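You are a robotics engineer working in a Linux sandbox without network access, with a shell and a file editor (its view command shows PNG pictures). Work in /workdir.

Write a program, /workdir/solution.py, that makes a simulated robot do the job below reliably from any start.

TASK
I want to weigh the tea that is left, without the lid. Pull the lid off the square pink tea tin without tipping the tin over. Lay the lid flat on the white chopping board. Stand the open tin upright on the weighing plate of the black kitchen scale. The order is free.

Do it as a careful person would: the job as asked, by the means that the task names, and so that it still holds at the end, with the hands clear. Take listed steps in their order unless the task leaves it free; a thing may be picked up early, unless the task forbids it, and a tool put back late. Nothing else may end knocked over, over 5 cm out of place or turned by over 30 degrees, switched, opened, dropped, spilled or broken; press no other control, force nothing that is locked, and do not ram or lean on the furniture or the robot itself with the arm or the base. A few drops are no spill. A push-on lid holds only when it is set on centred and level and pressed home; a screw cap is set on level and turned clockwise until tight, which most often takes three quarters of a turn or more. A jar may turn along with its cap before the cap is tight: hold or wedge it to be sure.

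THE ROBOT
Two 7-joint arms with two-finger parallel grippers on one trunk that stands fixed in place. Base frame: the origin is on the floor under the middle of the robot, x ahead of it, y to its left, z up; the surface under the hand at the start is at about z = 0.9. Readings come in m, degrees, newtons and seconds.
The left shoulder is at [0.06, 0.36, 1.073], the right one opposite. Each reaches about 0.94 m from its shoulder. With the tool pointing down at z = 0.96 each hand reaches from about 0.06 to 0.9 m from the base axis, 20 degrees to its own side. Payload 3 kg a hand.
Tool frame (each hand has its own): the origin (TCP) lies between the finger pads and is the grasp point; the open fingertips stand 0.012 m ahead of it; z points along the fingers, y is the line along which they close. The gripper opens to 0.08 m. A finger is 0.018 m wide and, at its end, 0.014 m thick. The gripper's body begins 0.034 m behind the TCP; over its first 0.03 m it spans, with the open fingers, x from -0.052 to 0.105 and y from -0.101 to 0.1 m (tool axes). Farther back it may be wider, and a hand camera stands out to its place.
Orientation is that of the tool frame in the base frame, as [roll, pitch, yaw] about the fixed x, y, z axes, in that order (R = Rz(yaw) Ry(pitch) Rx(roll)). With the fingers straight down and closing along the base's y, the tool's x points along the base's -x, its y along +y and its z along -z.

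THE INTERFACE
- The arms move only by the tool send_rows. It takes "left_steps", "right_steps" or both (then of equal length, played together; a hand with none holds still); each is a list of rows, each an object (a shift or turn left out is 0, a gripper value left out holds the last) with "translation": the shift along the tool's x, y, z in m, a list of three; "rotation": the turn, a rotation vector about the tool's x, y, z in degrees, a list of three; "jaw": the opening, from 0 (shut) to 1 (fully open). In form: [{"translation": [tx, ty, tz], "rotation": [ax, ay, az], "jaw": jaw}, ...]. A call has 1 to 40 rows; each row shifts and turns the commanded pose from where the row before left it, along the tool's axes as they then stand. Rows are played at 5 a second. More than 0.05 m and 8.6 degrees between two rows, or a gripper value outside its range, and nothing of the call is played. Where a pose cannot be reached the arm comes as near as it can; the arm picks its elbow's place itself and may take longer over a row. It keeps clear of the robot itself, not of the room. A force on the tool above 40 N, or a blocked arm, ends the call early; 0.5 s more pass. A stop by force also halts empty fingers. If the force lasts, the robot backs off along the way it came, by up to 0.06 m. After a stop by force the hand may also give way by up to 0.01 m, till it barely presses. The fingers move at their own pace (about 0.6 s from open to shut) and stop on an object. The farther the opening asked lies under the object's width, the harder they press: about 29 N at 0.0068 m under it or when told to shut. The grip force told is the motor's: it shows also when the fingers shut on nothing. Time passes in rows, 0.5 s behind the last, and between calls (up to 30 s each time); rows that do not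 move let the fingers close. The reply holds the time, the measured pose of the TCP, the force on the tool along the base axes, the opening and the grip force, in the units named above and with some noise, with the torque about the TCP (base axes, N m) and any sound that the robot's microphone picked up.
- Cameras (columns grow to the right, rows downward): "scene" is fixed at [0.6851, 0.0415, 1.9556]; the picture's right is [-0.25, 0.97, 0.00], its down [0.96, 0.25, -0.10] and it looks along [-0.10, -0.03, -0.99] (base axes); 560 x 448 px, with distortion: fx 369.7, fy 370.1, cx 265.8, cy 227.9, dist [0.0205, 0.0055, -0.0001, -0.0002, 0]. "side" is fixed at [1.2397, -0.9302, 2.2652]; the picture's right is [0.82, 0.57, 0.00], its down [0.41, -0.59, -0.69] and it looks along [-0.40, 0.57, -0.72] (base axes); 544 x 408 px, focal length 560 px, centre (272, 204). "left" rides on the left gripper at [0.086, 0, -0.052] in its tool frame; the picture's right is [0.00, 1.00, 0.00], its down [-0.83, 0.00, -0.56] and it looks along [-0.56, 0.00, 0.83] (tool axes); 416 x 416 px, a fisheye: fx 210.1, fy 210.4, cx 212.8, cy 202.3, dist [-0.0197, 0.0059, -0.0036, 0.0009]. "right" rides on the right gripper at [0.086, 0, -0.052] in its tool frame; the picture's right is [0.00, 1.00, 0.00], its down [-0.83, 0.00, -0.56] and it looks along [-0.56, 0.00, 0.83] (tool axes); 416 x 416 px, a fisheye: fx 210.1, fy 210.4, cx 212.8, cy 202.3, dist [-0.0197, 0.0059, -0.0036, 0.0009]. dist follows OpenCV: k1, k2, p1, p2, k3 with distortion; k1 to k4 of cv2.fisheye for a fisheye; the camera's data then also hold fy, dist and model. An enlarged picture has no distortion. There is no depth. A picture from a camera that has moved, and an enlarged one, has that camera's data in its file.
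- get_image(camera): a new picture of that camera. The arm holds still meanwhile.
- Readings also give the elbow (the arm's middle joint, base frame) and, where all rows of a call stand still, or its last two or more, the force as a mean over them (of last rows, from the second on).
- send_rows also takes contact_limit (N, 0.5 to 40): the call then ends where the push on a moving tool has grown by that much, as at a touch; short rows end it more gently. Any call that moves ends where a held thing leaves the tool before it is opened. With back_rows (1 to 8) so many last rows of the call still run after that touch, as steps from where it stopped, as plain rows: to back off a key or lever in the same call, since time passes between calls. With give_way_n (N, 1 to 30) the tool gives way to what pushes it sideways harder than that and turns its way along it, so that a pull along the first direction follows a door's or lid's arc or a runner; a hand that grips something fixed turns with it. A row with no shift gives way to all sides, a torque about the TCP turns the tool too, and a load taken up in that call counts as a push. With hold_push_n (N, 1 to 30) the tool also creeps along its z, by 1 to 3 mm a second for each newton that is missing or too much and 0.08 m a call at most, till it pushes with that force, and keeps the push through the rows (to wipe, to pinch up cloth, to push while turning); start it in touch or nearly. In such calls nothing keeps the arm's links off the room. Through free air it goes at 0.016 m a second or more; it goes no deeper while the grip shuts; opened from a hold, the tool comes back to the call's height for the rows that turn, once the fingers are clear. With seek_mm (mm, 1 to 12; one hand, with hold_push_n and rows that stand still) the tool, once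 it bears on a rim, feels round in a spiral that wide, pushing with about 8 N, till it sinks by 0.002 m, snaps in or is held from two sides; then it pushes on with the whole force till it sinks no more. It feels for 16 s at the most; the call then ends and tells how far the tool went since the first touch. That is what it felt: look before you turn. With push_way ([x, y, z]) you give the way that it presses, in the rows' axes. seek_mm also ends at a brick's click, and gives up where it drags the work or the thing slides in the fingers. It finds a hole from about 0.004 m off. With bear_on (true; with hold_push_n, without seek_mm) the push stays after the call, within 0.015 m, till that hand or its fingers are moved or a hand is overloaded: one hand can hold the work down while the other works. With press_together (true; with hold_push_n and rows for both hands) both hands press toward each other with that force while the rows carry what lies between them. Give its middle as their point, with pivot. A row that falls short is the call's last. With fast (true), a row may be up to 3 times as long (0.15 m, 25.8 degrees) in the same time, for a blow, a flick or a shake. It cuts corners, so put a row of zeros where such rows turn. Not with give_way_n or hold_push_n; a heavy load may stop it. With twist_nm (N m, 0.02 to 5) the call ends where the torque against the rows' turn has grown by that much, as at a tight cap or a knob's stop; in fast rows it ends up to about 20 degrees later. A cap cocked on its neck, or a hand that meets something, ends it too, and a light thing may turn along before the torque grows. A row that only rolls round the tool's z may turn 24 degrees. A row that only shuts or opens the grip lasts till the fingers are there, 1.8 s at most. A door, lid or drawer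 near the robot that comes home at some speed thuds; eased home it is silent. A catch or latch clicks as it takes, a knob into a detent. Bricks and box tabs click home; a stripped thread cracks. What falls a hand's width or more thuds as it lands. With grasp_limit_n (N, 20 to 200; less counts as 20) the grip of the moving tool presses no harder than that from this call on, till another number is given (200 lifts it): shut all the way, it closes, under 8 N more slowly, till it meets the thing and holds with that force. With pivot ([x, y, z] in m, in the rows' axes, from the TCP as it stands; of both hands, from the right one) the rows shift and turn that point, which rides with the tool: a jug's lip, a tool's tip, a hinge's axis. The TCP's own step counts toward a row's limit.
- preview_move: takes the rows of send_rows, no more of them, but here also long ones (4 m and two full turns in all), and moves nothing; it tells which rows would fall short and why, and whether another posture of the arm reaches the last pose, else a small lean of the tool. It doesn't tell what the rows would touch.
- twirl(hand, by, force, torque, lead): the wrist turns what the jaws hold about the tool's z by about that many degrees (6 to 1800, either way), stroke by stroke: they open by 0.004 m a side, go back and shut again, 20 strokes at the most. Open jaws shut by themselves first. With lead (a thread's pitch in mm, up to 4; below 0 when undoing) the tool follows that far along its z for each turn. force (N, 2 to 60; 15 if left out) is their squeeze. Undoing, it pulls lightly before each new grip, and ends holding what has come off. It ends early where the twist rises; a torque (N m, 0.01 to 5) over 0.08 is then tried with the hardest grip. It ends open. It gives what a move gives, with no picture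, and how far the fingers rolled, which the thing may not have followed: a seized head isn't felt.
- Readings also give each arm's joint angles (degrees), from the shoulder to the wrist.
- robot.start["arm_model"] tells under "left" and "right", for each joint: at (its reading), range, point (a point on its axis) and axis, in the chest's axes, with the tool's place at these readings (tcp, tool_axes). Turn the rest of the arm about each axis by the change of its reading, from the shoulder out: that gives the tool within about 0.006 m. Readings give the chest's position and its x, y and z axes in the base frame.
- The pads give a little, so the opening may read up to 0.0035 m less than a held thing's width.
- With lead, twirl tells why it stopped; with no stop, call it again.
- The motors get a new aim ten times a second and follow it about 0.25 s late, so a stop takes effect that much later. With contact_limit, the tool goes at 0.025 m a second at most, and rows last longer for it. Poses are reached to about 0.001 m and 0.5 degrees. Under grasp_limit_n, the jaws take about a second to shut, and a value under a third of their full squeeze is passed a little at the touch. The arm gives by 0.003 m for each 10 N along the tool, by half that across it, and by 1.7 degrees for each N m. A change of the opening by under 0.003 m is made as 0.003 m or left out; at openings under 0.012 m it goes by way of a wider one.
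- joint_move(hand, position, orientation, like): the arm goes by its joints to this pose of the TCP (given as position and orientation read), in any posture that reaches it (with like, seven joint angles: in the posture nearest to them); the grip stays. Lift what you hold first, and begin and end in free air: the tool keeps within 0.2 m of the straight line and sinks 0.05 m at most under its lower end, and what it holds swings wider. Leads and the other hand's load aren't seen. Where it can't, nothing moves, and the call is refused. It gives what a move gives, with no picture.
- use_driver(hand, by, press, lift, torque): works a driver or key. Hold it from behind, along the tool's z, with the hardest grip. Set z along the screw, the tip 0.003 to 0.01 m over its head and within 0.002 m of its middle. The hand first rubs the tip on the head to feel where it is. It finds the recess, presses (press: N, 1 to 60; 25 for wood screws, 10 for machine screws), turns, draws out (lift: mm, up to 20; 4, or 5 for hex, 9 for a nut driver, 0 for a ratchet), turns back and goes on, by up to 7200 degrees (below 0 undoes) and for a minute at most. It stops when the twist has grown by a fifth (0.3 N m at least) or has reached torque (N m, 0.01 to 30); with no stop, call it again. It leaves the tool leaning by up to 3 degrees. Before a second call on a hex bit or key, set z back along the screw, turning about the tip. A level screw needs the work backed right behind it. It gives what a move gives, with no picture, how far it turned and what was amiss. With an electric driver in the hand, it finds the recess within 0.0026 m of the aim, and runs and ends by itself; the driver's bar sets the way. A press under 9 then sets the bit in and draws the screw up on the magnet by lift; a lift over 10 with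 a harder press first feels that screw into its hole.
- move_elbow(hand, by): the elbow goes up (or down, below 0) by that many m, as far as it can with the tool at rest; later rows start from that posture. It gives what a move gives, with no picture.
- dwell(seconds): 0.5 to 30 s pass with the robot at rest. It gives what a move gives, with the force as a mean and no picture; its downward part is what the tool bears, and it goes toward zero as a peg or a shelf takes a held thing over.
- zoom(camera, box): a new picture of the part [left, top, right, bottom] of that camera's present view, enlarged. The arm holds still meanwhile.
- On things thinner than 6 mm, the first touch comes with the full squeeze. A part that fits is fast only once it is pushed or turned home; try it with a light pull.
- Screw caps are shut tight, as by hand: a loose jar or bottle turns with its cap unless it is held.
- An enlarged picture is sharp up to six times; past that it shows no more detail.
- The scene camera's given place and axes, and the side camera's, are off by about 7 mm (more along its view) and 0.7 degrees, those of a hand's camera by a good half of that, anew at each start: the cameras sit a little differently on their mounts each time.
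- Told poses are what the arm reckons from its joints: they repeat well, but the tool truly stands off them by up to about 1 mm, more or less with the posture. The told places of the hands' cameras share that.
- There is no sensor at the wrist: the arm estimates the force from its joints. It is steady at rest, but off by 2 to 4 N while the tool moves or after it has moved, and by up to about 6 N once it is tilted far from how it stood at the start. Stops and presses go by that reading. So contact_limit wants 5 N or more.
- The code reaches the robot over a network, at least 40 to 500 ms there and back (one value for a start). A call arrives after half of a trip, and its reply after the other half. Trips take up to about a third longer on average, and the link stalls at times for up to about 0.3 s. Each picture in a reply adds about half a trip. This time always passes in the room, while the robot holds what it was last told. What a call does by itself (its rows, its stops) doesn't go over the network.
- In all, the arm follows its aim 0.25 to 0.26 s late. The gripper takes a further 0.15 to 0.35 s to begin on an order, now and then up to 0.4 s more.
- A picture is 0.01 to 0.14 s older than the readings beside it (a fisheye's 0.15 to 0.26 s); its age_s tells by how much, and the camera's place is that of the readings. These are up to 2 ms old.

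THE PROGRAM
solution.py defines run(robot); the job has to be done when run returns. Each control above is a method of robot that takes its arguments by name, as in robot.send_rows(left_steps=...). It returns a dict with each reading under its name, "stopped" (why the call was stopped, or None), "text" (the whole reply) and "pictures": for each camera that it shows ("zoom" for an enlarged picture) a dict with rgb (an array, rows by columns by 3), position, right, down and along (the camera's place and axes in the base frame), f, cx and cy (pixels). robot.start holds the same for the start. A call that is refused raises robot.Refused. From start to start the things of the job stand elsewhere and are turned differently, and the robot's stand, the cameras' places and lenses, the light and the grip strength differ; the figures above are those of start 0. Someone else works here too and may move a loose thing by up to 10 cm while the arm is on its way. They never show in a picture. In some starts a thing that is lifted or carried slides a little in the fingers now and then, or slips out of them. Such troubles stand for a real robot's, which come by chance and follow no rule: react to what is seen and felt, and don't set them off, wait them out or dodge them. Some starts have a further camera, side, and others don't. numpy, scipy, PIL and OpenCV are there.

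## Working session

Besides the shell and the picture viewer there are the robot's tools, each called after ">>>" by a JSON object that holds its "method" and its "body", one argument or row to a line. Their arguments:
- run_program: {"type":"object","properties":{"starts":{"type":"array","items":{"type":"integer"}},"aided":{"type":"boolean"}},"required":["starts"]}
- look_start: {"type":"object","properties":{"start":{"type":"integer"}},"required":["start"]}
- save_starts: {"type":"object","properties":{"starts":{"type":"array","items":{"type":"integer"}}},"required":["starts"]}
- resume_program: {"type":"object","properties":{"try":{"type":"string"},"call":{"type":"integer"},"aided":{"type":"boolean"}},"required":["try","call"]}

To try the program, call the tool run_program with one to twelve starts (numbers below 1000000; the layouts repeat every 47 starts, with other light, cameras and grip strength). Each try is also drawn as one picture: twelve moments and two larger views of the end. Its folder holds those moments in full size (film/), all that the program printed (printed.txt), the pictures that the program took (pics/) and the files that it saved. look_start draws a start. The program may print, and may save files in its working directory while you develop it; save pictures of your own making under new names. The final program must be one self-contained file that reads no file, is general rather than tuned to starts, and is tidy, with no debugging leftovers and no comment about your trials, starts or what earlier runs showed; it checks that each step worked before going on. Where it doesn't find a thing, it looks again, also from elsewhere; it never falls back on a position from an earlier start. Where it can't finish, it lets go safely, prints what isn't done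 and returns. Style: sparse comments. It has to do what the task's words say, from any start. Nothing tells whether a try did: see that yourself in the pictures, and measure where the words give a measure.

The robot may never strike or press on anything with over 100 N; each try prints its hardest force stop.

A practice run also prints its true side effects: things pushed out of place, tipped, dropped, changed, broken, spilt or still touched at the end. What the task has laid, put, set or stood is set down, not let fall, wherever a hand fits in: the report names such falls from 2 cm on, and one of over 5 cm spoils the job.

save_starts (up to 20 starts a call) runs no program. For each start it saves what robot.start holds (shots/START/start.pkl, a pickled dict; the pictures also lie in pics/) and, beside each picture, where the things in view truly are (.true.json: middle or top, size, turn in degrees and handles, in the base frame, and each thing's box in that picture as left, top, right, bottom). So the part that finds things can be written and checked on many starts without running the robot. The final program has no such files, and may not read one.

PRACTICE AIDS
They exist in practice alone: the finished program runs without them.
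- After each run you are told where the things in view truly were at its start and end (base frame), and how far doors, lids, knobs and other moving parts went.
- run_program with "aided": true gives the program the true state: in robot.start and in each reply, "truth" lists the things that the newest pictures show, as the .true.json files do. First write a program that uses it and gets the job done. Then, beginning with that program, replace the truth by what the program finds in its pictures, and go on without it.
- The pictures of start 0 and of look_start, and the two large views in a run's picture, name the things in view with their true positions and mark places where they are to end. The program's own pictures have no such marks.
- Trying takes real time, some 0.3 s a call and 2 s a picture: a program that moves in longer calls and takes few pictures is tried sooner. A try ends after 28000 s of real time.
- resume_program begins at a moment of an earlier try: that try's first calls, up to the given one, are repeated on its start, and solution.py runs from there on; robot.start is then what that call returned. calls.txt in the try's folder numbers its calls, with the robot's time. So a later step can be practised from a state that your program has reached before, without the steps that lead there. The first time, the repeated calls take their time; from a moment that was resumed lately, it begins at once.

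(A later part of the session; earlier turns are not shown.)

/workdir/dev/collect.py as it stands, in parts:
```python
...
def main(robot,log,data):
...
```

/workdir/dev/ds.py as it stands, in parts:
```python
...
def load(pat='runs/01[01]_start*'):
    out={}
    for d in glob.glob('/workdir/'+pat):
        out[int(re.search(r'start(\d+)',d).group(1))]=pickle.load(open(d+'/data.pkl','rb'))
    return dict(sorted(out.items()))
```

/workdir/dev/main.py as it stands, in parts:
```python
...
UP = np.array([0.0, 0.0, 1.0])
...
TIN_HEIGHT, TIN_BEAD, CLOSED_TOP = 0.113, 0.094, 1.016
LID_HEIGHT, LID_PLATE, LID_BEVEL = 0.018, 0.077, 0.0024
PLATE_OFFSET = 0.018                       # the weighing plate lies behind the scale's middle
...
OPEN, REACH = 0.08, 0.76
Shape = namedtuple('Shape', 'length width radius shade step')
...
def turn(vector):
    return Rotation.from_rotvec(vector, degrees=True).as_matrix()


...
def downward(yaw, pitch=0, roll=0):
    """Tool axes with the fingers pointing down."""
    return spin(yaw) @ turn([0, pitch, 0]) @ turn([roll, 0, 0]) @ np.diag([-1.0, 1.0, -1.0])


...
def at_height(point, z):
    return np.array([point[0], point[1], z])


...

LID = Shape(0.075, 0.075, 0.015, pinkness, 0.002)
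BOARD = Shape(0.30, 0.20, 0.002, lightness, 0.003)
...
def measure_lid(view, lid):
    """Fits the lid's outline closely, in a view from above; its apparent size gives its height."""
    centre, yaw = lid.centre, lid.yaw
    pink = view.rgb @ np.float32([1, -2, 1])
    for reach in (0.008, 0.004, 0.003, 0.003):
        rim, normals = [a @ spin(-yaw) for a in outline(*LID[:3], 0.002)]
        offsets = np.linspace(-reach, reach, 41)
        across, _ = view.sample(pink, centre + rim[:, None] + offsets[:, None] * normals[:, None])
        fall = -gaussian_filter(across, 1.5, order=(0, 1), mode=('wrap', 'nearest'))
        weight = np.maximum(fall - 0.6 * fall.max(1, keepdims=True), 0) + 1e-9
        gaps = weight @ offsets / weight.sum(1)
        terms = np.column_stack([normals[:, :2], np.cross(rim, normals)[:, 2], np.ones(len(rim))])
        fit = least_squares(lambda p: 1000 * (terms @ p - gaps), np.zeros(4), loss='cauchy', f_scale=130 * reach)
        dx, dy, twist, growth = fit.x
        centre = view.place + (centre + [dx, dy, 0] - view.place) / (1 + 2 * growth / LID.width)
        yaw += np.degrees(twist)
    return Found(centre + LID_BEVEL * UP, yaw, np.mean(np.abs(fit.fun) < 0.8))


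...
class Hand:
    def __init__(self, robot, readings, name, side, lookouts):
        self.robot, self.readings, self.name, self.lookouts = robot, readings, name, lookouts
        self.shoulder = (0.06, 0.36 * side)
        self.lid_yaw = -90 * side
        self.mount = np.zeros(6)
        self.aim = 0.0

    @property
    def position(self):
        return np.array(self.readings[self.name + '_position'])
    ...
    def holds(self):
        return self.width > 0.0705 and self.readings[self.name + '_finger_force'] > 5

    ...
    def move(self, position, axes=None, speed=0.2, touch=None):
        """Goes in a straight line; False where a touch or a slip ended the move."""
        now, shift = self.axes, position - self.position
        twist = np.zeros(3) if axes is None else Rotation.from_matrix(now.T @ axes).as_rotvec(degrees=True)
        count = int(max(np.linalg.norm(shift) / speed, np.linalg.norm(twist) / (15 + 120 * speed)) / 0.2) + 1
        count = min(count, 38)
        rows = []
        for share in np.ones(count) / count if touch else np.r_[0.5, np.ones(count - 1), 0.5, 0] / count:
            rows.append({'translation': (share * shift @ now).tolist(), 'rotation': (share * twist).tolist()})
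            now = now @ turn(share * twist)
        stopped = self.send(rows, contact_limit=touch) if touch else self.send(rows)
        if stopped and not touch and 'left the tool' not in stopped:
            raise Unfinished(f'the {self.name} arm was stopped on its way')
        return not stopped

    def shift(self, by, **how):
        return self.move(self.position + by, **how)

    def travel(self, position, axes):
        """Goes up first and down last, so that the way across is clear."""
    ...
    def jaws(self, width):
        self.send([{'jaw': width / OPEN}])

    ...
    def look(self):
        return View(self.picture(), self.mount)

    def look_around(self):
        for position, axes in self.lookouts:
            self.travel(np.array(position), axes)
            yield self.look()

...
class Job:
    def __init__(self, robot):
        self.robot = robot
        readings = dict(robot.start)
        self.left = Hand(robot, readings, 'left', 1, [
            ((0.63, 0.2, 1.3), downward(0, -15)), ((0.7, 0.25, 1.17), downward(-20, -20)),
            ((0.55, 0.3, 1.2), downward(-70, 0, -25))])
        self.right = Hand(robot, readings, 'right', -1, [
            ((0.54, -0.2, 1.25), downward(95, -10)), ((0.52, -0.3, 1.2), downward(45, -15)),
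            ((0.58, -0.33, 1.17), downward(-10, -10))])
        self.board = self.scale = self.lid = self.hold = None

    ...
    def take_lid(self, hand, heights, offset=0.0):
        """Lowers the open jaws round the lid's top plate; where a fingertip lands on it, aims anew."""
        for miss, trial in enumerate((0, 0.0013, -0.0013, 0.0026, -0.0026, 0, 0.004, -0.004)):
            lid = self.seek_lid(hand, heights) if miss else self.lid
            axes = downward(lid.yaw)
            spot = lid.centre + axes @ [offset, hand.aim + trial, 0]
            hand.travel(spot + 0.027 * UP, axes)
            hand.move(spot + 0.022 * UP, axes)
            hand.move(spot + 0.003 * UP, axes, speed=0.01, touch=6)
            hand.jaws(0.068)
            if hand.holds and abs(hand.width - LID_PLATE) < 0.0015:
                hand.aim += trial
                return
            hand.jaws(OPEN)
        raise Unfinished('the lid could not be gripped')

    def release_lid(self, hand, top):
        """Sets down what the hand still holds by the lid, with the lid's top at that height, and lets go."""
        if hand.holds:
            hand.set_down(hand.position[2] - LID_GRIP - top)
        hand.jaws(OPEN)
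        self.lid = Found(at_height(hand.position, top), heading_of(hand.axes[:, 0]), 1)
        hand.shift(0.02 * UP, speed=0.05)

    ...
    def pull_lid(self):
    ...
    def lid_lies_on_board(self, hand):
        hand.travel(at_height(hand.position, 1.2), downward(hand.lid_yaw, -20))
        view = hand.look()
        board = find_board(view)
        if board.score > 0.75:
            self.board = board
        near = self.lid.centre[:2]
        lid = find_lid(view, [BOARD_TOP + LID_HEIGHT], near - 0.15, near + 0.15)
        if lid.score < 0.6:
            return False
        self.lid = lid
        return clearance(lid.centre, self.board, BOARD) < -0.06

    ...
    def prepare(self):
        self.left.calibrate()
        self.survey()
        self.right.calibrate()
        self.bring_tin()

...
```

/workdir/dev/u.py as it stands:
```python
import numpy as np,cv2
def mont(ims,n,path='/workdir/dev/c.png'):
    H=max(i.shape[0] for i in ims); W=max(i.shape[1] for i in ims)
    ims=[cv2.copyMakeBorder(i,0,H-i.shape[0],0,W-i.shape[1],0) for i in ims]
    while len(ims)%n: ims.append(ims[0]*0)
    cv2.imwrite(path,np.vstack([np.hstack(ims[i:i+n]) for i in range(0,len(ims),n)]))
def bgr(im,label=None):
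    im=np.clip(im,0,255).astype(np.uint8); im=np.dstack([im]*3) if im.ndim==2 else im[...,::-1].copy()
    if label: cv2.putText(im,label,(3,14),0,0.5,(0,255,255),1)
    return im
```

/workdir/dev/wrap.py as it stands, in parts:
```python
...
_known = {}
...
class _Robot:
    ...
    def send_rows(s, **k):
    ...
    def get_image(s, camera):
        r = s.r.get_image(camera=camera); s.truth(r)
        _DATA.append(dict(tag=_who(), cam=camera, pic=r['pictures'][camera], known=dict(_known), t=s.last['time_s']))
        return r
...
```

```bash
cd /workdir && cut -c1-170 runs/012_start5/log.txt | grep -v "fit_tin" | sed 's/stand_tin\///; s/prepare\///' | awk 'NR<62 || NR>80'
```

```text
3.0 prepare l [0.5503, 0.3001, 1.1998] w0.08  
6.3 prepare l [0.6996, 0.2496, 1.1704] w0.08  
8.4 prepare l [0.63, 0.2005, 1.2999] w0.08  
    find_mount #2 [-0.82, -4.37, 0.22, -0.2, 0.44, -0.09] 609
13.5 survey l [0.63, 0.1993, 1.2996] w0.08  
    find_board #3 [0.5147, 0.0657, 0.912] yaw87.0 s0.50 err[-0.3, -1.3, 0.0]
15.8 survey l [0.6999, 0.2504, 1.17] w0.08  
    find_board #4 [0.7877, 0.0657, 0.912] yaw3.0 s0.40 err[272.7, -1.3, 0.0]
18.9 survey l [0.551, 0.3001, 1.2009] w0.08  
    find_board #5 [0.5147, 0.0687, 0.912] yaw87.0 s0.98 err[-0.3, 1.7, 0.0]
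    find_scale #5 [0.785, 0.244, 0.918] yaw6.0 s0.94 err[-5.0, -6.0, 0.0]
21.1 prepare r [0.58, -0.3301, 1.1692] w0.08  
24.0 prepare r [0.5195, -0.3005, 1.2003] w0.08  
26.7 prepare r [0.5398, -0.1991, 1.25] w0.08  
    find_mount #8 [-3.53, 3.81, 1.28, 0.24, 0.07, -0.14] 974
32.2 bring_tin/seek_lid/guesses r [0.5407, -0.2003, 1.2502] w0.08  
    find_lid #9 [0.589, -0.183, 1.016] yaw36.0 s0.97 err[-2.0, -4.0, 0.0]
34.6 bring_tin/seek_lid/view_lid r [0.5448, -0.1224, 1.1305] w0.08  
    find_lid #10 [0.5899, -0.1801, 1.016] yaw36.0 s0.99 err[-1.1, -1.1, 0.0]
    measure_lid #10 [0.5893, -0.1792, 1.0206] yaw36.5 s1.00 err[-1.7, -0.2, 4.6]
36.3 bring_tin/take_lid r [0.5887, -0.1797, 1.1001] w0.08  
37.8 bring_tin/take_lid r [0.5896, -0.1786, 1.0477] w0.08 lid[1.3, -0.7, 40.7]t0  
39.0 bring_tin/take_lid r [0.5895, -0.1796, 1.0429] w0.08 lid[0.3, -1.6, 35.9]t0  
41.6 bring_tin/take_lid r [0.5897, -0.1793, 1.0249] w0.0799 lid[0.5, -1.2, 17.9]t0  
42.9 bring_tin/take_lid r J[0.5896, -0.1797, 1.0252] w0.0768 lid[0.5, -0.2, 18.2]t0  
44.5 bring_tin r [0.5892, -0.1799, 1.0395] w0.0768 lid[0.0, 0.2, 18.5]t0  
47.2 bring_tin r [0.518, -0.1904, 1.0401] w0.0768 lid[-0.4, -0.9, 18.1]t0  
49.7 bring_tin/release_lid r [0.5187, -0.1902, 1.0257] w0.0768 lid[-0.2, -0.3, 18.7]t0 touch 
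51.1 bring_tin/release_lid r J[0.5187, -0.1902, 1.0257] w0.08 lid[-0.2, -1.2, 18.7]t0  
52.7 bring_tin/release_lid r [0.5181, -0.1902, 1.0454] w0.08 lid[-0.1, -1.8, 38.4]t0  
54.2 bring_tin/seek_lid/view_lid r [0.5179, -0.1903, 1.0996] w0.08  
55.8 bring_tin/seek_lid/view_lid r [0.5183, -0.1149, 1.1314] w0.08  
    find_lid #11 [0.5177, -0.1912, 1.016] yaw0.0 s0.99 err[-2.3, -1.2, 0.0]
    measure_lid #11 [0.5182, -0.1903, 1.0205] yaw0.7 s0.97 err[-1.8, -0.3, 4.5]
57.7 pull_lid/take_lid r [0.5186, -0.2025, 1.0995] w0.08  
59.2 pull_lid/take_lid r [0.5179, -0.2027, 1.0476] w0.08 lid[-12.6, -2.2, 40.6]t0  
60.4 pull_lid/take_lid r [0.5185, -0.2024, 1.0426] w0.08 lid[-12.5, -1.7, 35.6]t0  
63.5 pull_lid/take_lid r [0.519, -0.2023, 1.0252] w0.08 lid[-12.4, -1.2, 18.2]t0 touch 
64.8 pull_lid/take_lid r J[0.5192, -0.2023, 1.0253] w0.0768 lid[-12.4, 0.0, 18.3]t0  
67.9 pull_lid/survey l [0.63, 0.1995, 1.3006] w0.08  
    find_board #12 [0.5147, 0.0687, 0.912] yaw87.0 s0.50 err[-0.3, 1.7, 0.0]
70.2 pull_lid/survey l [0.6998, 0.2498, 1.1691] w0.08  
    find_board #13 [0.7877, 0.0657, 0.912] yaw3.0 s0.42 err[272.7, -1.3, 0.0]
73.5 pull_lid/survey l [0.5504, 0.2999, 1.1996] w0.08  
    find_board #14 [0.5147, 0.0687, 0.912] yaw87.0 s0.98 err[-0.3, 1.7, 0.0]
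    find_scale #14 [0.785, 0.244, 0.918] yaw6.0 s0.94 err[-5.0, -6.0, 0.0]
79.1 pull_lid l [0.5158, 0.0103, 1.0987] w0.08  
81.9 pull_lid/face_tin l [0.5184, -0.1005, 0.9713] w0.08  
85.8 pull_lid/grip_tin l [0.5188, -0.1807, 0.9716] w0.08 tea tin[-15.6, -0.1, 9.3]t0  
87.6 pull_lid/grip_tin l J[0.5191, -0.1806, 0.9716] w0.0734 tea tin[-14.6, 0.2, 9.4]t0  
90.6 pull_lid r [0.5182, -0.2024, 1.0533] w0.0768 lid[-12.5, 0.0, 18.3]t0  ['heard: pop']
91.6 pull_lid r [0.5187, -0.2122, 1.0527] w0.0768 lid[-12.3, -0.5, 17.7]t0  
93.5 pull_lid r [0.5201, -0.3223, 1.0523] w0.0768 lid[-12.4, -1.1, 18.3]t0  
95.3 pull_lid r [0.5199, -0.3219, 0.9441] w0.0768 lid[-11.9, -0.3, 18.1]t0  
98.2 pull_lid r [0.5194, -0.3216, 0.9272] w0.0768 lid[-11.6, -0.8, 18.2]t0 touch 
100.6 carry_tin l [0.5192, -0.1798, 0.9932] w0.0734 tea tin[-15.2, -0.7, 9.2]t0  
103.7 carry_tin l [0.5286, -0.1412, 0.9954] w0.0734 tea tin[-15.4, -0.4, 9.8]t0  
106.8 carry_tin l [0.5368, -0.1021, 0.9939] w0.0734 tea tin[-14.9, 0.1, 10.0]t0  
109.9 carry_tin l [0.5457, -0.0632, 0.9938] w0.0734 tea tin[-14.8, -0.4, 9.9]t0  
112.7 carry_tin l [0.5532, -0.0238, 0.9941] w0.0734 tea tin[-15.1, -0.1, 9.3]t0  
115.7 carry_tin l [0.5615, 0.0153, 0.9942] w0.0734 tea tin[-15.2, -0.0, 9.6]t0  
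158.1 carry_tin l [0.6678, 0.2388, 0.9997] w0.0734 tea tin[-14.7, 0.1, 9.2]t0  
160.7 carry_tin l [0.6977, 0.2408, 1.0008] w0.0734 tea tin[-14.8, 0.4, 9.3]t0  
163.5 carry_tin l [0.7266, 0.2445, 0.9994] w0.0734 tea tin[-15.4, -0.4, 9.8]t0  
166.1 carry_tin l [0.7565, 0.2473, 1.0006] w0.0734 tea tin[-14.6, -0.4, 9.8]t0  
168.8 carry_tin l [0.7861, 0.2513, 1.0003] w0.0734 tea tin[-15.3, 0.3, 9.3]t0  
171.2 carry_tin l [0.7953, 0.2527, 0.9999] w0.0734 tea tin[-14.9, -0.5, 9.5]t0  
174.4 carry_tin l [0.7955, 0.2528, 0.9896] w0.0734 tea tin[-14.6, -0.4, 9.5]t0 touch 
175.4 let_go_of_tin l J[0.7956, 0.2527, 0.9895] w0.08 tea tin[-15.5, -2.5, 8.8]t0  
178.1 let_go_of_tin l [0.7372, 0.3012, 0.9897] w0.08  
180.4 see_tin l [0.6995, 0.3334, 1.07] w0.08  
185.0 park l [0.5502, 0.4499, 1.1998] w0.08  
189.8 park l [0.4998, 0.4326, 1.2503] w0.08  
192.3 survey l [0.6304, 0.1999, 1.2996] w0.08  
    find_board #42 [0.7877, 0.0147, 0.912] yaw159.0 s0.51 err[272.7, -52.3, 0.0]
194.6 survey l [0.7001, 0.2511, 1.1702] w0.08  
    find_board #43 [0.7847, 0.0597, 0.912] yaw0.0 s0.41 err[269.7, -7.3, 0.0]
197.8 survey l [0.5503, 0.2999, 1.2011] w0.08  
    find_board #44 [0.5147, 0.0687, 0.912] yaw87.0 s0.97 err[-0.3, 1.7, 0.0]
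    find_scale #44 [0.785, 0.247, 0.918] yaw6.0 s0.82 err[-5.0, -3.0, 0.0]
201.4 park l [0.4991, 0.4316, 1.2491] w0.08  
202.2 lay_lid r J[0.4989, -0.4309, 1.249] w0.08  
205.7 lay_lid/seek_lid/view_lid r [0.5192, -0.2459, 1.1002] w0.08  
207.1 lay_lid/seek_lid/view_lid r [0.518, -0.2465, 1.0602] w0.08  
    find_lid #45 [0.5187, -0.3104, 0.918] yaw0.0 s0.99 err[-1.3, -0.4, 0.0]
    measure_lid #45 [0.519, -0.3098, 0.923] yaw0.4 s0.89 err[-1.0, 0.2, 5.0]
208.9 lay_lid/take_lid r [0.5198, -0.3099, 1.0602] w0.08  
210.6 lay_lid/take_lid r [0.5193, -0.3095, 0.9497] w0.08 lid[0.5, -0.4, 40.7]t0  
211.8 lay_lid/take_lid r [0.5193, -0.3108, 0.945] w0.08 lid[-0.8, -0.8, 36.0]t0  
214.4 lay_lid/take_lid r [0.5197, -0.3092, 0.927] w0.08 lid[0.8, -0.3, 18.0]t0  
215.5 lay_lid/take_lid r J[0.5197, -0.3091, 0.9273] w0.0768 lid[0.9, -0.2, 18.3]t0  
217.2 lay_lid r [0.5191, -0.3094, 0.9484] w0.0768 lid[0.6, 0.1, 18.4]t0  
223.0 lay_lid r [0.514, 0.0685, 0.9482] w0.0768 lid[0.5, -1.0, 18.2]t0  
225.0 lay_lid/release_lid r [0.5141, 0.069, 0.9392] w0.0768 lid[-0.0, -0.9, 18.2]t0 touch 
226.3 lay_lid/release_lid r J[0.514, 0.069, 0.9391] w0.08 lid[-0.0, -1.0, 18.1]t0  
228.0 lay_lid/release_lid r [0.5143, 0.0691, 0.9589] w0.08 lid[0.1, -0.7, 37.9]t0  
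229.9 lay_lid/lid_lies_on_board r [0.5139, 0.0686, 1.1001] w0.08  
231.6 lay_lid/lid_lies_on_board r [0.5145, 0.0694, 1.2] w0.08  
    find_board #46 [0.5147, 0.0657, 0.912] yaw87.0 s0.67 err[-0.3, -1.3, 0.0]
    find_lid #46 [0.513, 0.064, 0.93] yaw84.0 s0.97 err[-2.0, -5.0, 0.0]
232.9 clear_hands l J[0.4995, 0.4316, 1.249] w0.08  
234.1 clear_hands/park l [0.4997, 0.4328, 1.25] w0.08  
235.0 clear_hands r J[0.5144, 0.0696, 1.1999] w0.08  
238.6 clear_hands/park r [0.4992, -0.4318, 1.2495] w0.08  
```

```bash
cd /workdir && cut -c1-170 runs/012_start6/log.txt | sed 's/stand_tin\///; s/prepare\///' | awk '/carry_tin/{p=1} p' | awk 'NR<36' ; echo ...;  tail -n 24 runs/012_start6/log.txt | cut -c1-170
```

```text
165.8 carry_tin l [0.5659, -0.1802, 0.9942] w0.0736 tea tin[-14.2, 0.8, 8.8]t0  
    fit_tin #22 [0.567, -0.191, 0.922] lean1 s0.91 err[1.7, -0.8, -2.2]
    fit_tin #22 [0.567, -0.191, 0.921] lean1 s0.90 err[1.6, -0.9, -2.3]
168.3 carry_tin l [0.5756, -0.1417, 0.9947] w0.0736 tea tin[-13.7, 0.7, 9.3]t0  
    fit_tin #23 [0.576, -0.152, 0.922] lean1 s0.91 err[0.8, -0.3, -3.1]
    fit_tin #23 [0.576, -0.152, 0.922] lean1 s0.89 err[0.6, -0.4, -3.1]
170.9 carry_tin l [0.5847, -0.1027, 0.9944] w0.0736 tea tin[-13.4, 0.6, 9.3]t0  
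    fit_tin #24 [0.585, -0.111, 0.922] lean0 s0.89 err[0.2, 1.2, -2.7]
    fit_tin #24 [0.583, -0.111, 0.922] lean1 s0.87 err[-0.5, 1.1, -2.7]
173.7 carry_tin l [0.5942, -0.064, 0.9938] w0.0736 tea tin[-13.8, -0.2, 9.2]t0  
    fit_tin #25 [0.596, -0.074, 0.921] lean1 s0.88 err[0.1, -0.7, -2.9]
    fit_tin #25 [0.596, -0.075, 0.921] lean1 s0.88 err[0.1, -1.4, -3.2]
176.3 carry_tin l [0.6027, -0.0259, 0.9944] w0.0736 tea tin[-13.4, -0.0, 9.4]t0  
    fit_tin #26 [0.606, -0.037, 0.922] lean1 s0.88 err[0.4, -1.0, -3.2]
    fit_tin #26 [0.606, -0.037, 0.921] lean1 s0.87 err[0.5, -0.9, -3.3]
178.9 carry_tin l [0.6121, 0.0131, 0.9947] w0.0736 tea tin[-13.7, 0.1, 9.6]t0  
    fit_tin #27 [0.614, 0.004, 0.922] lean1 s0.87 err[-0.3, 0.6, -2.9]
    fit_tin #27 [0.616, 0.004, 0.921] lean0 s0.86 err[0.6, -0.1, -3.4]
181.6 carry_tin l [0.6213, 0.0515, 0.9939] w0.0736 tea tin[-13.9, 0.0, 9.2]t0  
    fit_tin #28 [0.625, 0.042, 0.921] lean1 s0.87 err[0.3, -0.3, -2.4]
    fit_tin #28 [0.624, 0.043, 0.922] lean1 s0.86 err[-0.2, 0.5, -2.0]
184.2 carry_tin l [0.6307, 0.0895, 0.9952] w0.0736 tea tin[-14.2, 0.1, 9.5]t0  
    fit_tin #29 [0.634, 0.081, 0.923] lean1 s0.88 err[-0.8, 0.7, -2.1]
    fit_tin #29 [0.633, 0.082, 0.923] lean1 s0.87 err[-1.0, 1.2, -1.8]
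186.2 carry_tin l [0.6307, 0.0897, 1.0] w0.0736 tea tin[-14.0, 0.2, 9.7]t0  
    fit_tin #30 [0.635, 0.082, 0.927] lean0 s0.89 err[-0.1, 0.8, -2.3]
    fit_tin #30 [0.636, 0.081, 0.927] lean1 s0.86 err[0.7, 0.4, -2.6]
188.9 carry_tin l [0.641, 0.1278, 0.9997] w0.0736 tea tin[-13.7, -0.1, 9.3]t0  
    fit_tin #31 [0.644, 0.121, 0.927] lean1 s0.90 err[-0.1, 0.5, -2.5]
    fit_tin #31 [0.646, 0.12, 0.927] lean0 s0.88 err[0.8, 0.0, -2.6]
191.6 carry_tin l [0.6512, 0.1661, 0.9995] w0.0736 tea tin[-13.5, 0.3, 8.6]t0  
    fit_tin #32 [0.656, 0.158, 0.927] lean1 s0.90 err[0.1, -0.1, -2.7]
    fit_tin #32 [0.655, 0.158, 0.927] lean1 s0.87 err[-0.1, -0.5, -2.9]
194.3 carry_tin l [0.6587, 0.1977, 1.0004] w0.0736 tea tin[-13.4, 1.0, 9.3]t0  
    fit_tin #33 [0.666, 0.191, 0.928] lean1 s0.87 err[1.2, 0.7, -3.2]
...
    fit_tin #41 [0.844, 0.196, 0.927] lean1 s0.86 err[-0.3, 1.4, -2.0]
212.3 stand_tin/carry_tin l [0.8477, 0.2007, 0.9998] w0.0736 tea tin[-13.8, -0.3, 9.3]t0  
    fit_tin #42 [0.853, 0.196, 0.928] lean1 s0.87 err[-1.3, 0.6, -1.5]
    fit_tin #42 [0.855, 0.195, 0.928] lean0 s0.85 err[-0.5, -0.4, -2.0]
215.3 stand_tin/carry_tin l [0.8483, 0.2007, 0.9884] w0.0736 tea tin[-13.4, 0.8, 9.4]t0 touch 
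216.4 stand_tin/let_go_of_tin l J[0.8483, 0.2007, 0.9884] w0.08 tea tin[-14.4, 0.8, 9.4]t0  
219.0 stand_tin/let_go_of_tin l [0.79, 0.2493, 0.9885] w0.08  
221.0 stand_tin/see_tin l [0.7521, 0.282, 1.0689] w0.08  
    fit_tin #44 [0.854, 0.196, 0.916] lean1 s0.87 err[-0.2, 1.2, -1.5]
225.2 stand_tin/park l [0.5506, 0.4501, 1.2] w0.08  
229.9 stand_tin/park l [0.5004, 0.4315, 1.2504] w0.08  
232.3 stand_tin/survey l [0.6305, 0.2004, 1.2995] w0.08  
    find_board #45 [0.5687, 0.3327, 0.912] yaw78.0 s0.60 err[0.7, -1.3, 0.0]
234.4 stand_tin/survey l [0.7011, 0.2508, 1.1703] w0.08  
    find_board #46 [0.7427, -0.0123, 0.912] yaw45.0 s0.38 err[174.7, -346.3, 0.0]
237.4 stand_tin/survey l [0.5496, 0.2998, 1.2007] w0.08  
    find_board #47 [0.5687, 0.3327, 0.912] yaw78.0 s0.75 err[0.7, -1.3, 0.0]
238.5 clear_hands l J[0.5497, 0.2997, 1.2005] w0.08  
241.4 clear_hands/park l [0.5003, 0.4325, 1.2511] w0.08  
242.6 clear_hands r [0.565, -0.3217, 0.9279] w0.0768 lid[-11.7, -0.8, 18.9]t0 touch 
243.8 clear_hands r J[0.565, -0.3217, 0.9279] w0.08 lid[-11.7, -0.8, 18.9]t0  
246.6 clear_hands r [0.5645, -0.3217, 1.008] w0.08  
248.2 clear_hands/park r [0.5644, -0.3219, 1.0995] w0.08  
251.5 clear_hands/park r [0.5005, -0.4315, 1.2499] w0.08  
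```

```bash
cd /workdir && cut -c1-150 runs/012_start6/log.txt | sed 's/stand_tin\///; s/prepare\///' | awk '/carry_tin/{exit} 1' | grep -E "find_mount|measure|J\[|touch|stop|fit_tin|pop" | head -50; cat > dev/pv.py <<'E'
import pickle,sys
from u import *
ims=[]
for a in sys.argv[1:]:
    run,idx=a.split(':'); d=pickle.load(open(f'/workdir/runs/{run}/data.pkl','rb'))
    for i in eval(f'[{idx}]'):
        x=d[i]; im=x['pic']['rgb']
        if im.shape[1]>416: im=cv2.resize(im,(416,333))
        ims.append(bgr(im,f"{run[4:]} #{i} {x['tag'].split('/')[-1]}"))
mont(ims,4)
E
python3 dev/pv.py 012_start5:3,4,5,46 012_start6:3,45,46,47
```

```text
    find_mount #2 [0.25, 2.95, 2.09, -0.26, 0.13, 0.24] 711
    find_mount #8 [0.72, 2.34, 8.21, -0.24, 0.26, -0.19] 969
    measure_lid #10 [0.5223, -0.1715, 1.0215] yaw4.1 s1.00 err[0.3, 0.5, 5.5]
39.2 bring_tin/take_lid r J[0.5218, -0.1721, 1.0252] w0.0787 lid[-0.2, 0.7, 18.2]t0  
40.4 bring_tin/take_lid r J[0.5219, -0.1721, 1.025] w0.08 lid[-0.2, 0.8, 18.0]t0  
    measure_lid #11 [0.5227, -0.1718, 1.0217] yaw4.2 s1.00 err[0.7, 0.2, 5.7]
51.1 bring_tin/take_lid r J[0.5208, -0.1713, 1.0252] w0.0787 lid[0.8, -1.1, 18.2]t0  
52.3 bring_tin/take_lid r J[0.5207, -0.1713, 1.025] w0.08 lid[0.8, -1.1, 18.0]t0  
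    measure_lid #12 [0.5224, -0.1715, 1.0215] yaw4.2 s1.00 err[0.4, 0.5, 5.5]
62.3 bring_tin/take_lid r [0.5244, -0.1718, 1.0282] w0.08 lid[0.1, 2.4, 21.2]t0 touch 
63.3 bring_tin/take_lid r J[0.5244, -0.1718, 1.0283] w0.0678 lid[0.1, 2.4, 21.3]t0  
64.5 bring_tin/take_lid r J[0.5244, -0.1718, 1.0283] w0.08 lid[0.1, 2.4, 21.3]t0  
    measure_lid #13 [0.5222, -0.1722, 1.0214] yaw4.3 s1.00 err[0.2, -0.2, 5.4]
75.3 bring_tin/take_lid r J[0.5195, -0.1717, 1.0278] w0.0688 lid[0.6, -4.3, 19.8]t2  
76.9 bring_tin/take_lid r J[0.5191, -0.1717, 1.0279] w0.08 lid[0.5, -2.7, 20.9]t0  
    measure_lid #14 [0.5225, -0.1722, 1.0216] yaw4.0 s1.00 err[0.5, -0.2, 5.6]
86.8 bring_tin/take_lid r [0.5253, -0.1721, 1.0282] w0.08 lid[-0.3, 3.3, 21.2]t0 touch 
88.0 bring_tin/take_lid r J[0.5253, -0.172, 1.0283] w0.0678 lid[-0.2, 3.3, 21.3]t0  
89.1 bring_tin/take_lid r J[0.5253, -0.1721, 1.0283] w0.08 lid[-0.3, 3.3, 21.3]t0  
    measure_lid #15 [0.5225, -0.1713, 1.0219] yaw4.1 s1.00 err[0.5, 0.7, 5.9]
100.1 bring_tin/take_lid r J[0.5222, -0.171, 1.0251] w0.0768 lid[1.1, -0.7, 18.1]t0  
105.9 bring_tin/release_lid r [0.5689, -0.1896, 1.0259] w0.0768 lid[0.4, 0.1, 18.9]t0 touch 
107.1 bring_tin/release_lid r J[0.5688, -0.1896, 1.026] w0.08 lid[0.4, -0.1, 19.0]t0  
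    measure_lid #16 [0.5697, -0.1905, 1.0213] yaw-0.1 s1.00 err[0.7, -0.5, 5.3]
118.8 pull_lid/take_lid r [0.5705, -0.2035, 1.0282] w0.08 lid[-13.6, 1.5, 21.1]t0 touch 
119.8 pull_lid/take_lid r J[0.5705, -0.2035, 1.0284] w0.0678 lid[-13.6, 3.5, 21.3]t0  
121.0 pull_lid/take_lid r J[0.5705, -0.2036, 1.0284] w0.08 lid[-13.5, 3.5, 21.5]t0  
    measure_lid #17 [0.5673, -0.1903, 1.0215] yaw-0.4 s1.00 err[0.3, -0.3, 5.5]
131.6 pull_lid/take_lid r J[0.5662, -0.2017, 1.0256] w0.0768 lid[-11.7, -0.7, 18.6]t0  
153.1 pull_lid/grip_tin l J[0.5664, -0.1803, 0.9702] w0.0736 tea tin[-14.2, 0.3, 9.7]t0  
156.0 pull_lid r [0.5656, -0.2015, 1.0527] w0.0768 lid[-11.5, -0.2, 18.7]t0  ['heard: pop']
163.1 pull_lid r [0.5657, -0.322, 0.9278] w0.0768 lid[-12.0, -0.1, 18.8]t0 touch 
    fit_tin #21 [0.566, -0.191, 0.897] lean1 s0.89 err[0.1, -0.3, -2.5]
    fit_tin #21 [0.566, -0.189, 0.898] lean0 s0.89 err[0.2, 0.5, -2.1]
```

View /workdir/dev/c.png

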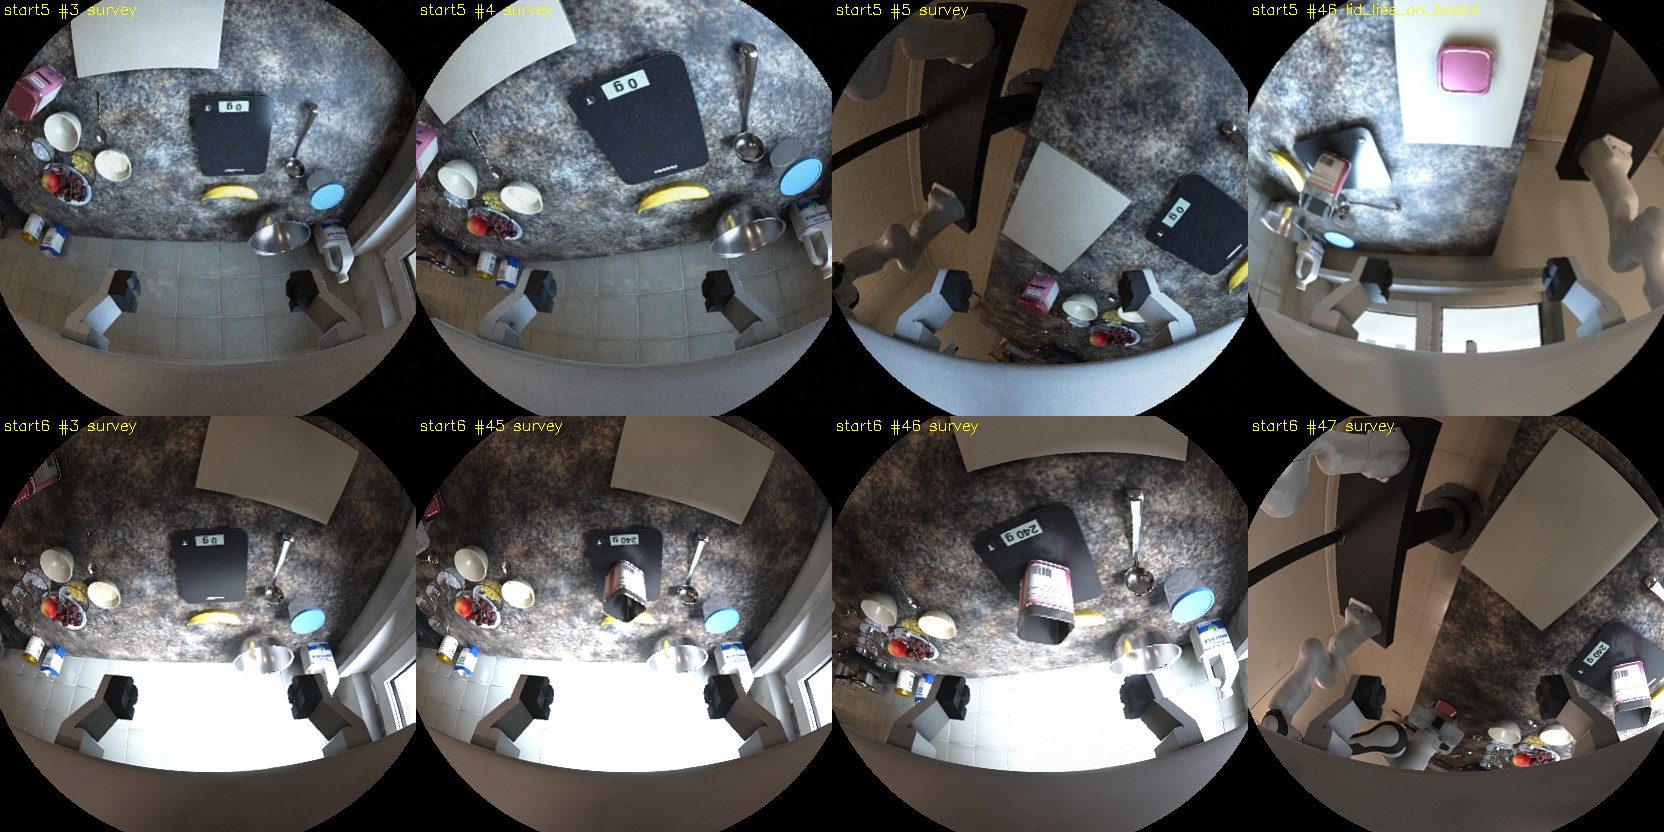

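```bash
cd /workdir && ls runs/012_start6; sed -n 22,30p runs/012_start6/calls.txt | cut -c1-330; grep -n -B3 "w0.0787" runs/012_start6/log.txt | cut -c1-150; grep -h "J\[" runs/012_start5/log.txt | cut -c1-100 | head -3;  grep -B3 "^100.1" runs/012_start6/log.txt | cut -c1-150
```

```text
calls.txt
data.pkl
film
film.png
log.txt
pics
printed.txt
solution.py
22 31.5 s get_image
23 33.0 s send_rows
24 34.3 s send_rows
25 35.5 s send_rows
26 38.0 s send_rows
27 39.2 s send_rows
28 40.4 s send_rows
29 41.8 s send_rows
30 43.4 s send_rows
22-34.3 prepare/bring_tin/take_lid r [0.5226, -0.1709, 1.0483] w0.08 lid[1.1, 0.6, 41.3]t0  
23-35.5 prepare/bring_tin/take_lid r [0.5226, -0.1719, 1.0435] w0.08 lid[0.1, 0.9, 36.5]t0  
24-38.0 prepare/bring_tin/take_lid r [0.5227, -0.1719, 1.0252] w0.08 lid[0.0, 0.6, 18.2]t0  
25:39.2 prepare/bring_tin/take_lid r J[0.5218, -0.1721, 1.0252] w0.0787 lid[-0.2, 0.7, 18.2]t0  
--
32-46.4 prepare/bring_tin/take_lid r [0.521, -0.1726, 1.0485] w0.08 lid[-0.5, -1.1, 41.5]t0  
33-47.6 prepare/bring_tin/take_lid r [0.522, -0.1714, 1.0443] w0.08 lid[0.6, -0.0, 37.3]t0  
34-50.1 prepare/bring_tin/take_lid r [0.5209, -0.1713, 1.0252] w0.08 lid[0.8, -1.0, 18.2]t0  
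35:51.1 prepare/bring_tin/take_lid r J[0.5208, -0.1713, 1.0252] w0.0787 lid[0.8, -1.1, 18.2]t0  
42.9 prepare/bring_tin/take_lid r J[0.5896, -0.1797, 1.0252] w0.0768 lid[0.5, -0.2, 18.2]t0  
51.1 prepare/bring_tin/release_lid r J[0.5187, -0.1902, 1.0257] w0.08 lid[-0.2, -1.2, 18.7]t0  
64.8 pull_lid/take_lid r J[0.5192, -0.2023, 1.0253] w0.0768 lid[-12.4, 0.0, 18.3]t0  
95.2 prepare/bring_tin/take_lid r [0.5231, -0.1711, 1.0486] w0.08 lid[0.9, 1.1, 41.6]t0  
96.4 prepare/bring_tin/take_lid r [0.5221, -0.1712, 1.0438] w0.08 lid[0.9, 0.1, 36.8]t0  
99.0 prepare/bring_tin/take_lid r [0.5224, -0.171, 1.0249] w0.08 lid[1.0, 0.4, 17.9]t0  
100.1 prepare/bring_tin/take_lid r J[0.5222, -0.171, 1.0251] w0.0768 lid[1.1, -0.7, 18.1]t0  
```

```bash
cd /workdir && python3 - <<'E'
s=open('dev/main.py').read()
def rep(a,b,n=1):
    global s
    assert s.count(a)>=1,(a,s.count(a))
    s=s.replace(a,b)
rep("LID_HEIGHT, LID_PLATE, LID_BEVEL = 0.018, 0.077, 0.0024","LID_HEIGHT = 0.018")
rep("LID = Shape(0.075, 0.075,","LID = Shape(0.076, 0.076,")
rep("centre + LID_BEVEL * UP","centre")
rep("if hand.holds and abs(hand.width - LID_PLATE) < 0.0015:","if hand.holds:")
rep("return self.width > 0.0705 and","return 0.0705 < self.width < 0.0795 and")
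rep("(0, 0.0013, -0.0013, 0.0026, -0.0026, 0, 0.004, -0.004)","(0, 0.001, -0.001, 0, 0.002, -0.002, 0.0035, -0.0035)")
rep("((0.63, 0.2, 1.3), downward(0, -15)), ((0.7, 0.25, 1.17), downward(-20, -20)),","((0.58, 0.2, 1.3), downward(0, 12)), ((0.7, 0.25, 1.17), downward(-20, -15)),")
rep("downward(hand.lid_yaw, -20))","downward(hand.lid_yaw))")
rep("""        self.aim = 0.0

""","""        self.aim = 0.0
        self.target = self.position, self.axes

""")
rep("""        now, shift = self.axes, position - self.position
        twist = np.zeros(3) if axes is None else Rotation.from_matrix(now.T @ axes).as_rotvec(degrees=True)
""","""        start, now = self.target
        shift = position - start
        twist = np.zeros(3) if axes is None else Rotation.from_matrix(now.T @ axes).as_rotvec(degrees=True)
""")
rep("""        if stopped and not touch and""","""        arrived = not stopped and np.linalg.norm(self.position - position) < 0.004
        self.target = (position, now) if arrived else (self.position, self.axes)
        if stopped and not touch and""")
rep("return self.move(self.position + by, **how)","return self.move(self.target[0] + by, **how)")
open('dev/main.py','w').write(s)
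E
cat > dev/x1.py <<'E'

def _run(robot):
    job = Job(robot); R = job.right
    def raw(rows, **k):
        r = robot.send_rows(right_steps=rows, **k); R.readings.update(r); R.target = R.position, R.axes
        print(r['right_position'], r['right_orientation'], [x[:250] for x in r['text'].split('\n') if not x.startswith(('left', 'right', 'chest', 'time'))])
    R.move(np.array([0.75, -0.36, 1.2]), downward(0))
    raw([{'translation': [-0.04, 0, 0]}] * 6 + [{}])
    raw([{'translation': [0.04, 0, 0]}] * 6 + [{}])
    job.prepare(); job.pull_lid()
    R.shift(0.06 * UP); R.move(R.position + [0, -0.04, 0.08], downward(90, 0)); R.move(R.position, downward(90) @ turn([0, -60, 0]))
    R.move(R.position + [0, 0, -0.03], downward(90) @ turn([0, -100, 0]), speed=0.05)
    R.jaws(OPEN); robot.get_image(camera='scene'); R.shift(0.1 * UP)
    print(_known['lid'])
    c = np.array(_known['lid']['centre'])
    R.travel(at_height(c + [0, 0.075, 0], 1.12), downward(90)); R.look()
    R.travel(at_height(c + [0, 0.075, 0], 1.06), downward(90)); R.look()
    for v in R.look_around(): pass
E
cat dev/main.py dev/wrap.py > solution.py
```

```text
(no output)
```

>>> {"method": "run_program", "body": {
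  "starts": [2,3,7,11],
  "aided": true
}}

```text
start 2: the program ran to its end; ended at 183 s after 113 calls; force stops 0; side effects: none; picture: runs/013_start2/film.png
truly, at the start (base frame, m): tea tin middle [0.489, -0.397, 0.956], turned -89.0 degrees; lid middle [0.489, -0.397, 1.007], turned -89.0 degrees; chopping board top [0.481, 0.091, 0.912], turned 101.0 degrees; kitchen scale pan top [0.808, 0.201, 0.918], turned -86.0 degrees; chopping board middle [0.481, 0.091, 0.906], turned 101.0 degrees; spoon middle [0.682, -0.465, 0.909], turned 85.0 degrees; kitchen scale tare button middle [0.708, 0.139, 0.919], slid to -0.0 (shut 0.0, open 0.002); teaspoon middle [0.718, -0.115, 0.907], turned -10.0 degrees; deep china bowl middle [0.718, -0.212, 0.926], turned -90.0 degrees; glass sugar bowl middle [0.77, -0.339, 0.926], turned -90.0 degrees
truly, at the end (base frame, m): tea tin middle [0.808, 0.202, 0.974], turned -40.0 degrees; lid middle [0.478, 0.105, 0.921], turned -78.0 degrees; chopping board top [0.481, 0.091, 0.912], turned 101.0 degrees; kitchen scale pan top [0.808, 0.201, 0.918], turned -86.0 degrees; spoon middle [0.682, -0.465, 0.909], turned 85.0 degrees; glass sugar bowl middle [0.77, -0.339, 0.926], turned -90.0 degrees; fluted glass bowl middle [0.809, -0.444, 0.928], turned -90.0 degrees; deep china bowl middle [0.718, -0.212, 0.926], turned -90.0 degrees
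truly, parts that move: kitchen scale tare button slides from 0 (shut) to 2 (open) mm: -0 at the start, -0 to -0 on the way, -0 at the end; top counter drawer slides from 0 (shut) to 475 (open) mm: 0 at the start, 0 to 0 on the way, 0 at the end; second counter drawer slides from 0 (shut) to 475 (open) mm: 0 at the start, 0 to 0 on the way, 0 at the end
Done.

start 3: the program ran to its end; ended at 277 s after 164 calls; force stops 0; side effects: none; picture: runs/013_start3/film.png
truly, at the start (base frame, m): tea tin middle [0.555, -0.27, 0.956], turned -103.0 degrees; lid middle [0.555, -0.27, 1.007], turned -103.0 degrees; chopping board top [0.542, 0.09, 0.912], turned -103.0 degrees; kitchen scale pan top [0.858, 0.201, 0.918], turned -86.0 degrees; chopping board middle [0.542, 0.09, 0.906], turned -103.0 degrees; kitchen scale tare button middle [0.758, 0.139, 0.919], slid to -0.0 (shut 0.0, open 0.002); deep china bowl middle [0.768, -0.212, 0.926], turned -90.0 degrees; spoon middle [0.732, -0.465, 0.909], turned 85.0 degrees; kitchen scale middle [0.84, 0.2, 0.909], turned -86.0 degrees; glass sugar bowl middle [0.82, -0.338, 0.926], turned -90.0 degrees
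truly, at the end (base frame, m): tea tin middle [0.858, 0.193, 0.974], turned -44.0 degrees; lid middle [0.54, 0.093, 0.921], turned -102.0 degrees; chopping board top [0.542, 0.09, 0.912], turned -103.0 degrees; kitchen scale pan top [0.858, 0.201, 0.918], turned -86.0 degrees; spoon middle [0.732, -0.465, 0.909], turned 85.0 degrees
truly, parts that move: kitchen scale tare button slides from 0 (shut) to 2 (open) mm: -0 at the start, -0 to -0 on the way, -0 at the end; top counter drawer slides from 0 (shut) to 475 (open) mm: 0 at the start, 0 to 0 on the way, 0 at the end; second counter drawer slides from 0 (shut) to 475 (open) mm: 0 at the start, 0 to 0 on the way, 0 at the end
Done.

start 7: the program ran to its end; ended at 271 s after 159 calls; force stops 0; side effects: none; picture: runs/013_start7/film.png
truly, at the start (base frame, m): tea tin middle [0.614, -0.409, 0.956], turned -122.0 degrees; lid middle [0.614, -0.409, 1.007], turned -122.0 degrees; chopping board top [0.556, 0.117, 0.912], turned -89.0 degrees; kitchen scale pan top [0.858, 0.201, 0.918], turned -86.0 degrees; chopping board middle [0.556, 0.117, 0.906], turned -89.0 degrees; kitchen scale tare button middle [0.758, 0.139, 0.919], slid to -0.0 (shut 0.0, open 0.002); spoon middle [0.732, -0.465, 0.909], turned 85.0 degrees; deep china bowl middle [0.768, -0.212, 0.926], turned -90.0 degrees; teaspoon middle [0.768, -0.115, 0.907], turned -10.0 degrees; glass sugar bowl middle [0.82, -0.338, 0.926], turned -90.0 degrees; kitchen scale middle [0.84, 0.2, 0.909], turned -86.0 degrees
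truly, at the end (base frame, m): tea tin middle [0.853, 0.199, 0.974], turned -40.0 degrees; lid middle [0.556, 0.118, 0.921], turned -90.0 degrees; chopping board top [0.556, 0.117, 0.912], turned -89.0 degrees; kitchen scale pan top [0.858, 0.201, 0.918], turned -86.0 degrees; spoon middle [0.732, -0.465, 0.909], turned 85.0 degrees
truly, parts that move: kitchen scale tare button slides from 0 (shut) to 2 (open) mm: -0 at the start, -0 to -0 on the way, -0 at the end; top counter drawer slides from 0 (shut) to 475 (open) mm: 0 at the start, 0 to 0 on the way, 0 at the end; second counter drawer slides from 0 (shut) to 475 (open) mm: 0 at the start, 0 to 0 on the way, 0 at the end
Done.

start 11: the program ran to its end; ended at 333 s after 164 calls; force stops 0; side effects: none; picture: runs/013_start11/film.png
truly, at the start (base frame, m): tea tin middle [0.638, -0.41, 0.956], turned -157.0 degrees; lid middle [0.638, -0.41, 1.007], turned -157.0 degrees; chopping board top [0.628, 0.052, 0.912], turned -94.0 degrees; kitchen scale pan top [0.908, 0.151, 0.918], turned -86.0 degrees; chopping board middle [0.628, 0.052, 0.906], turned -94.0 degrees; kitchen scale tare button middle [0.808, 0.089, 0.919], slid to -0.0 (shut 0.0, open 0.002)
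truly, at the end (base frame, m): tea tin middle [0.904, 0.145, 0.974], turned -131.0 degrees; lid middle [0.63, 0.066, 0.921], turned 177.0 degrees; chopping board top [0.628, 0.052, 0.912], turned -94.0 degrees; kitchen scale pan top [0.908, 0.151, 0.918], turned -86.0 degrees
truly, parts that move: kitchen scale tare button slides from 0 (shut) to 2 (open) mm: -0 at the start, -0 to -0 on the way, -0 at the end; top counter drawer slides from 0 (shut) to 475 (open) mm: 0 at the start, 0 to 0 on the way, 0 at the end
Done.
```

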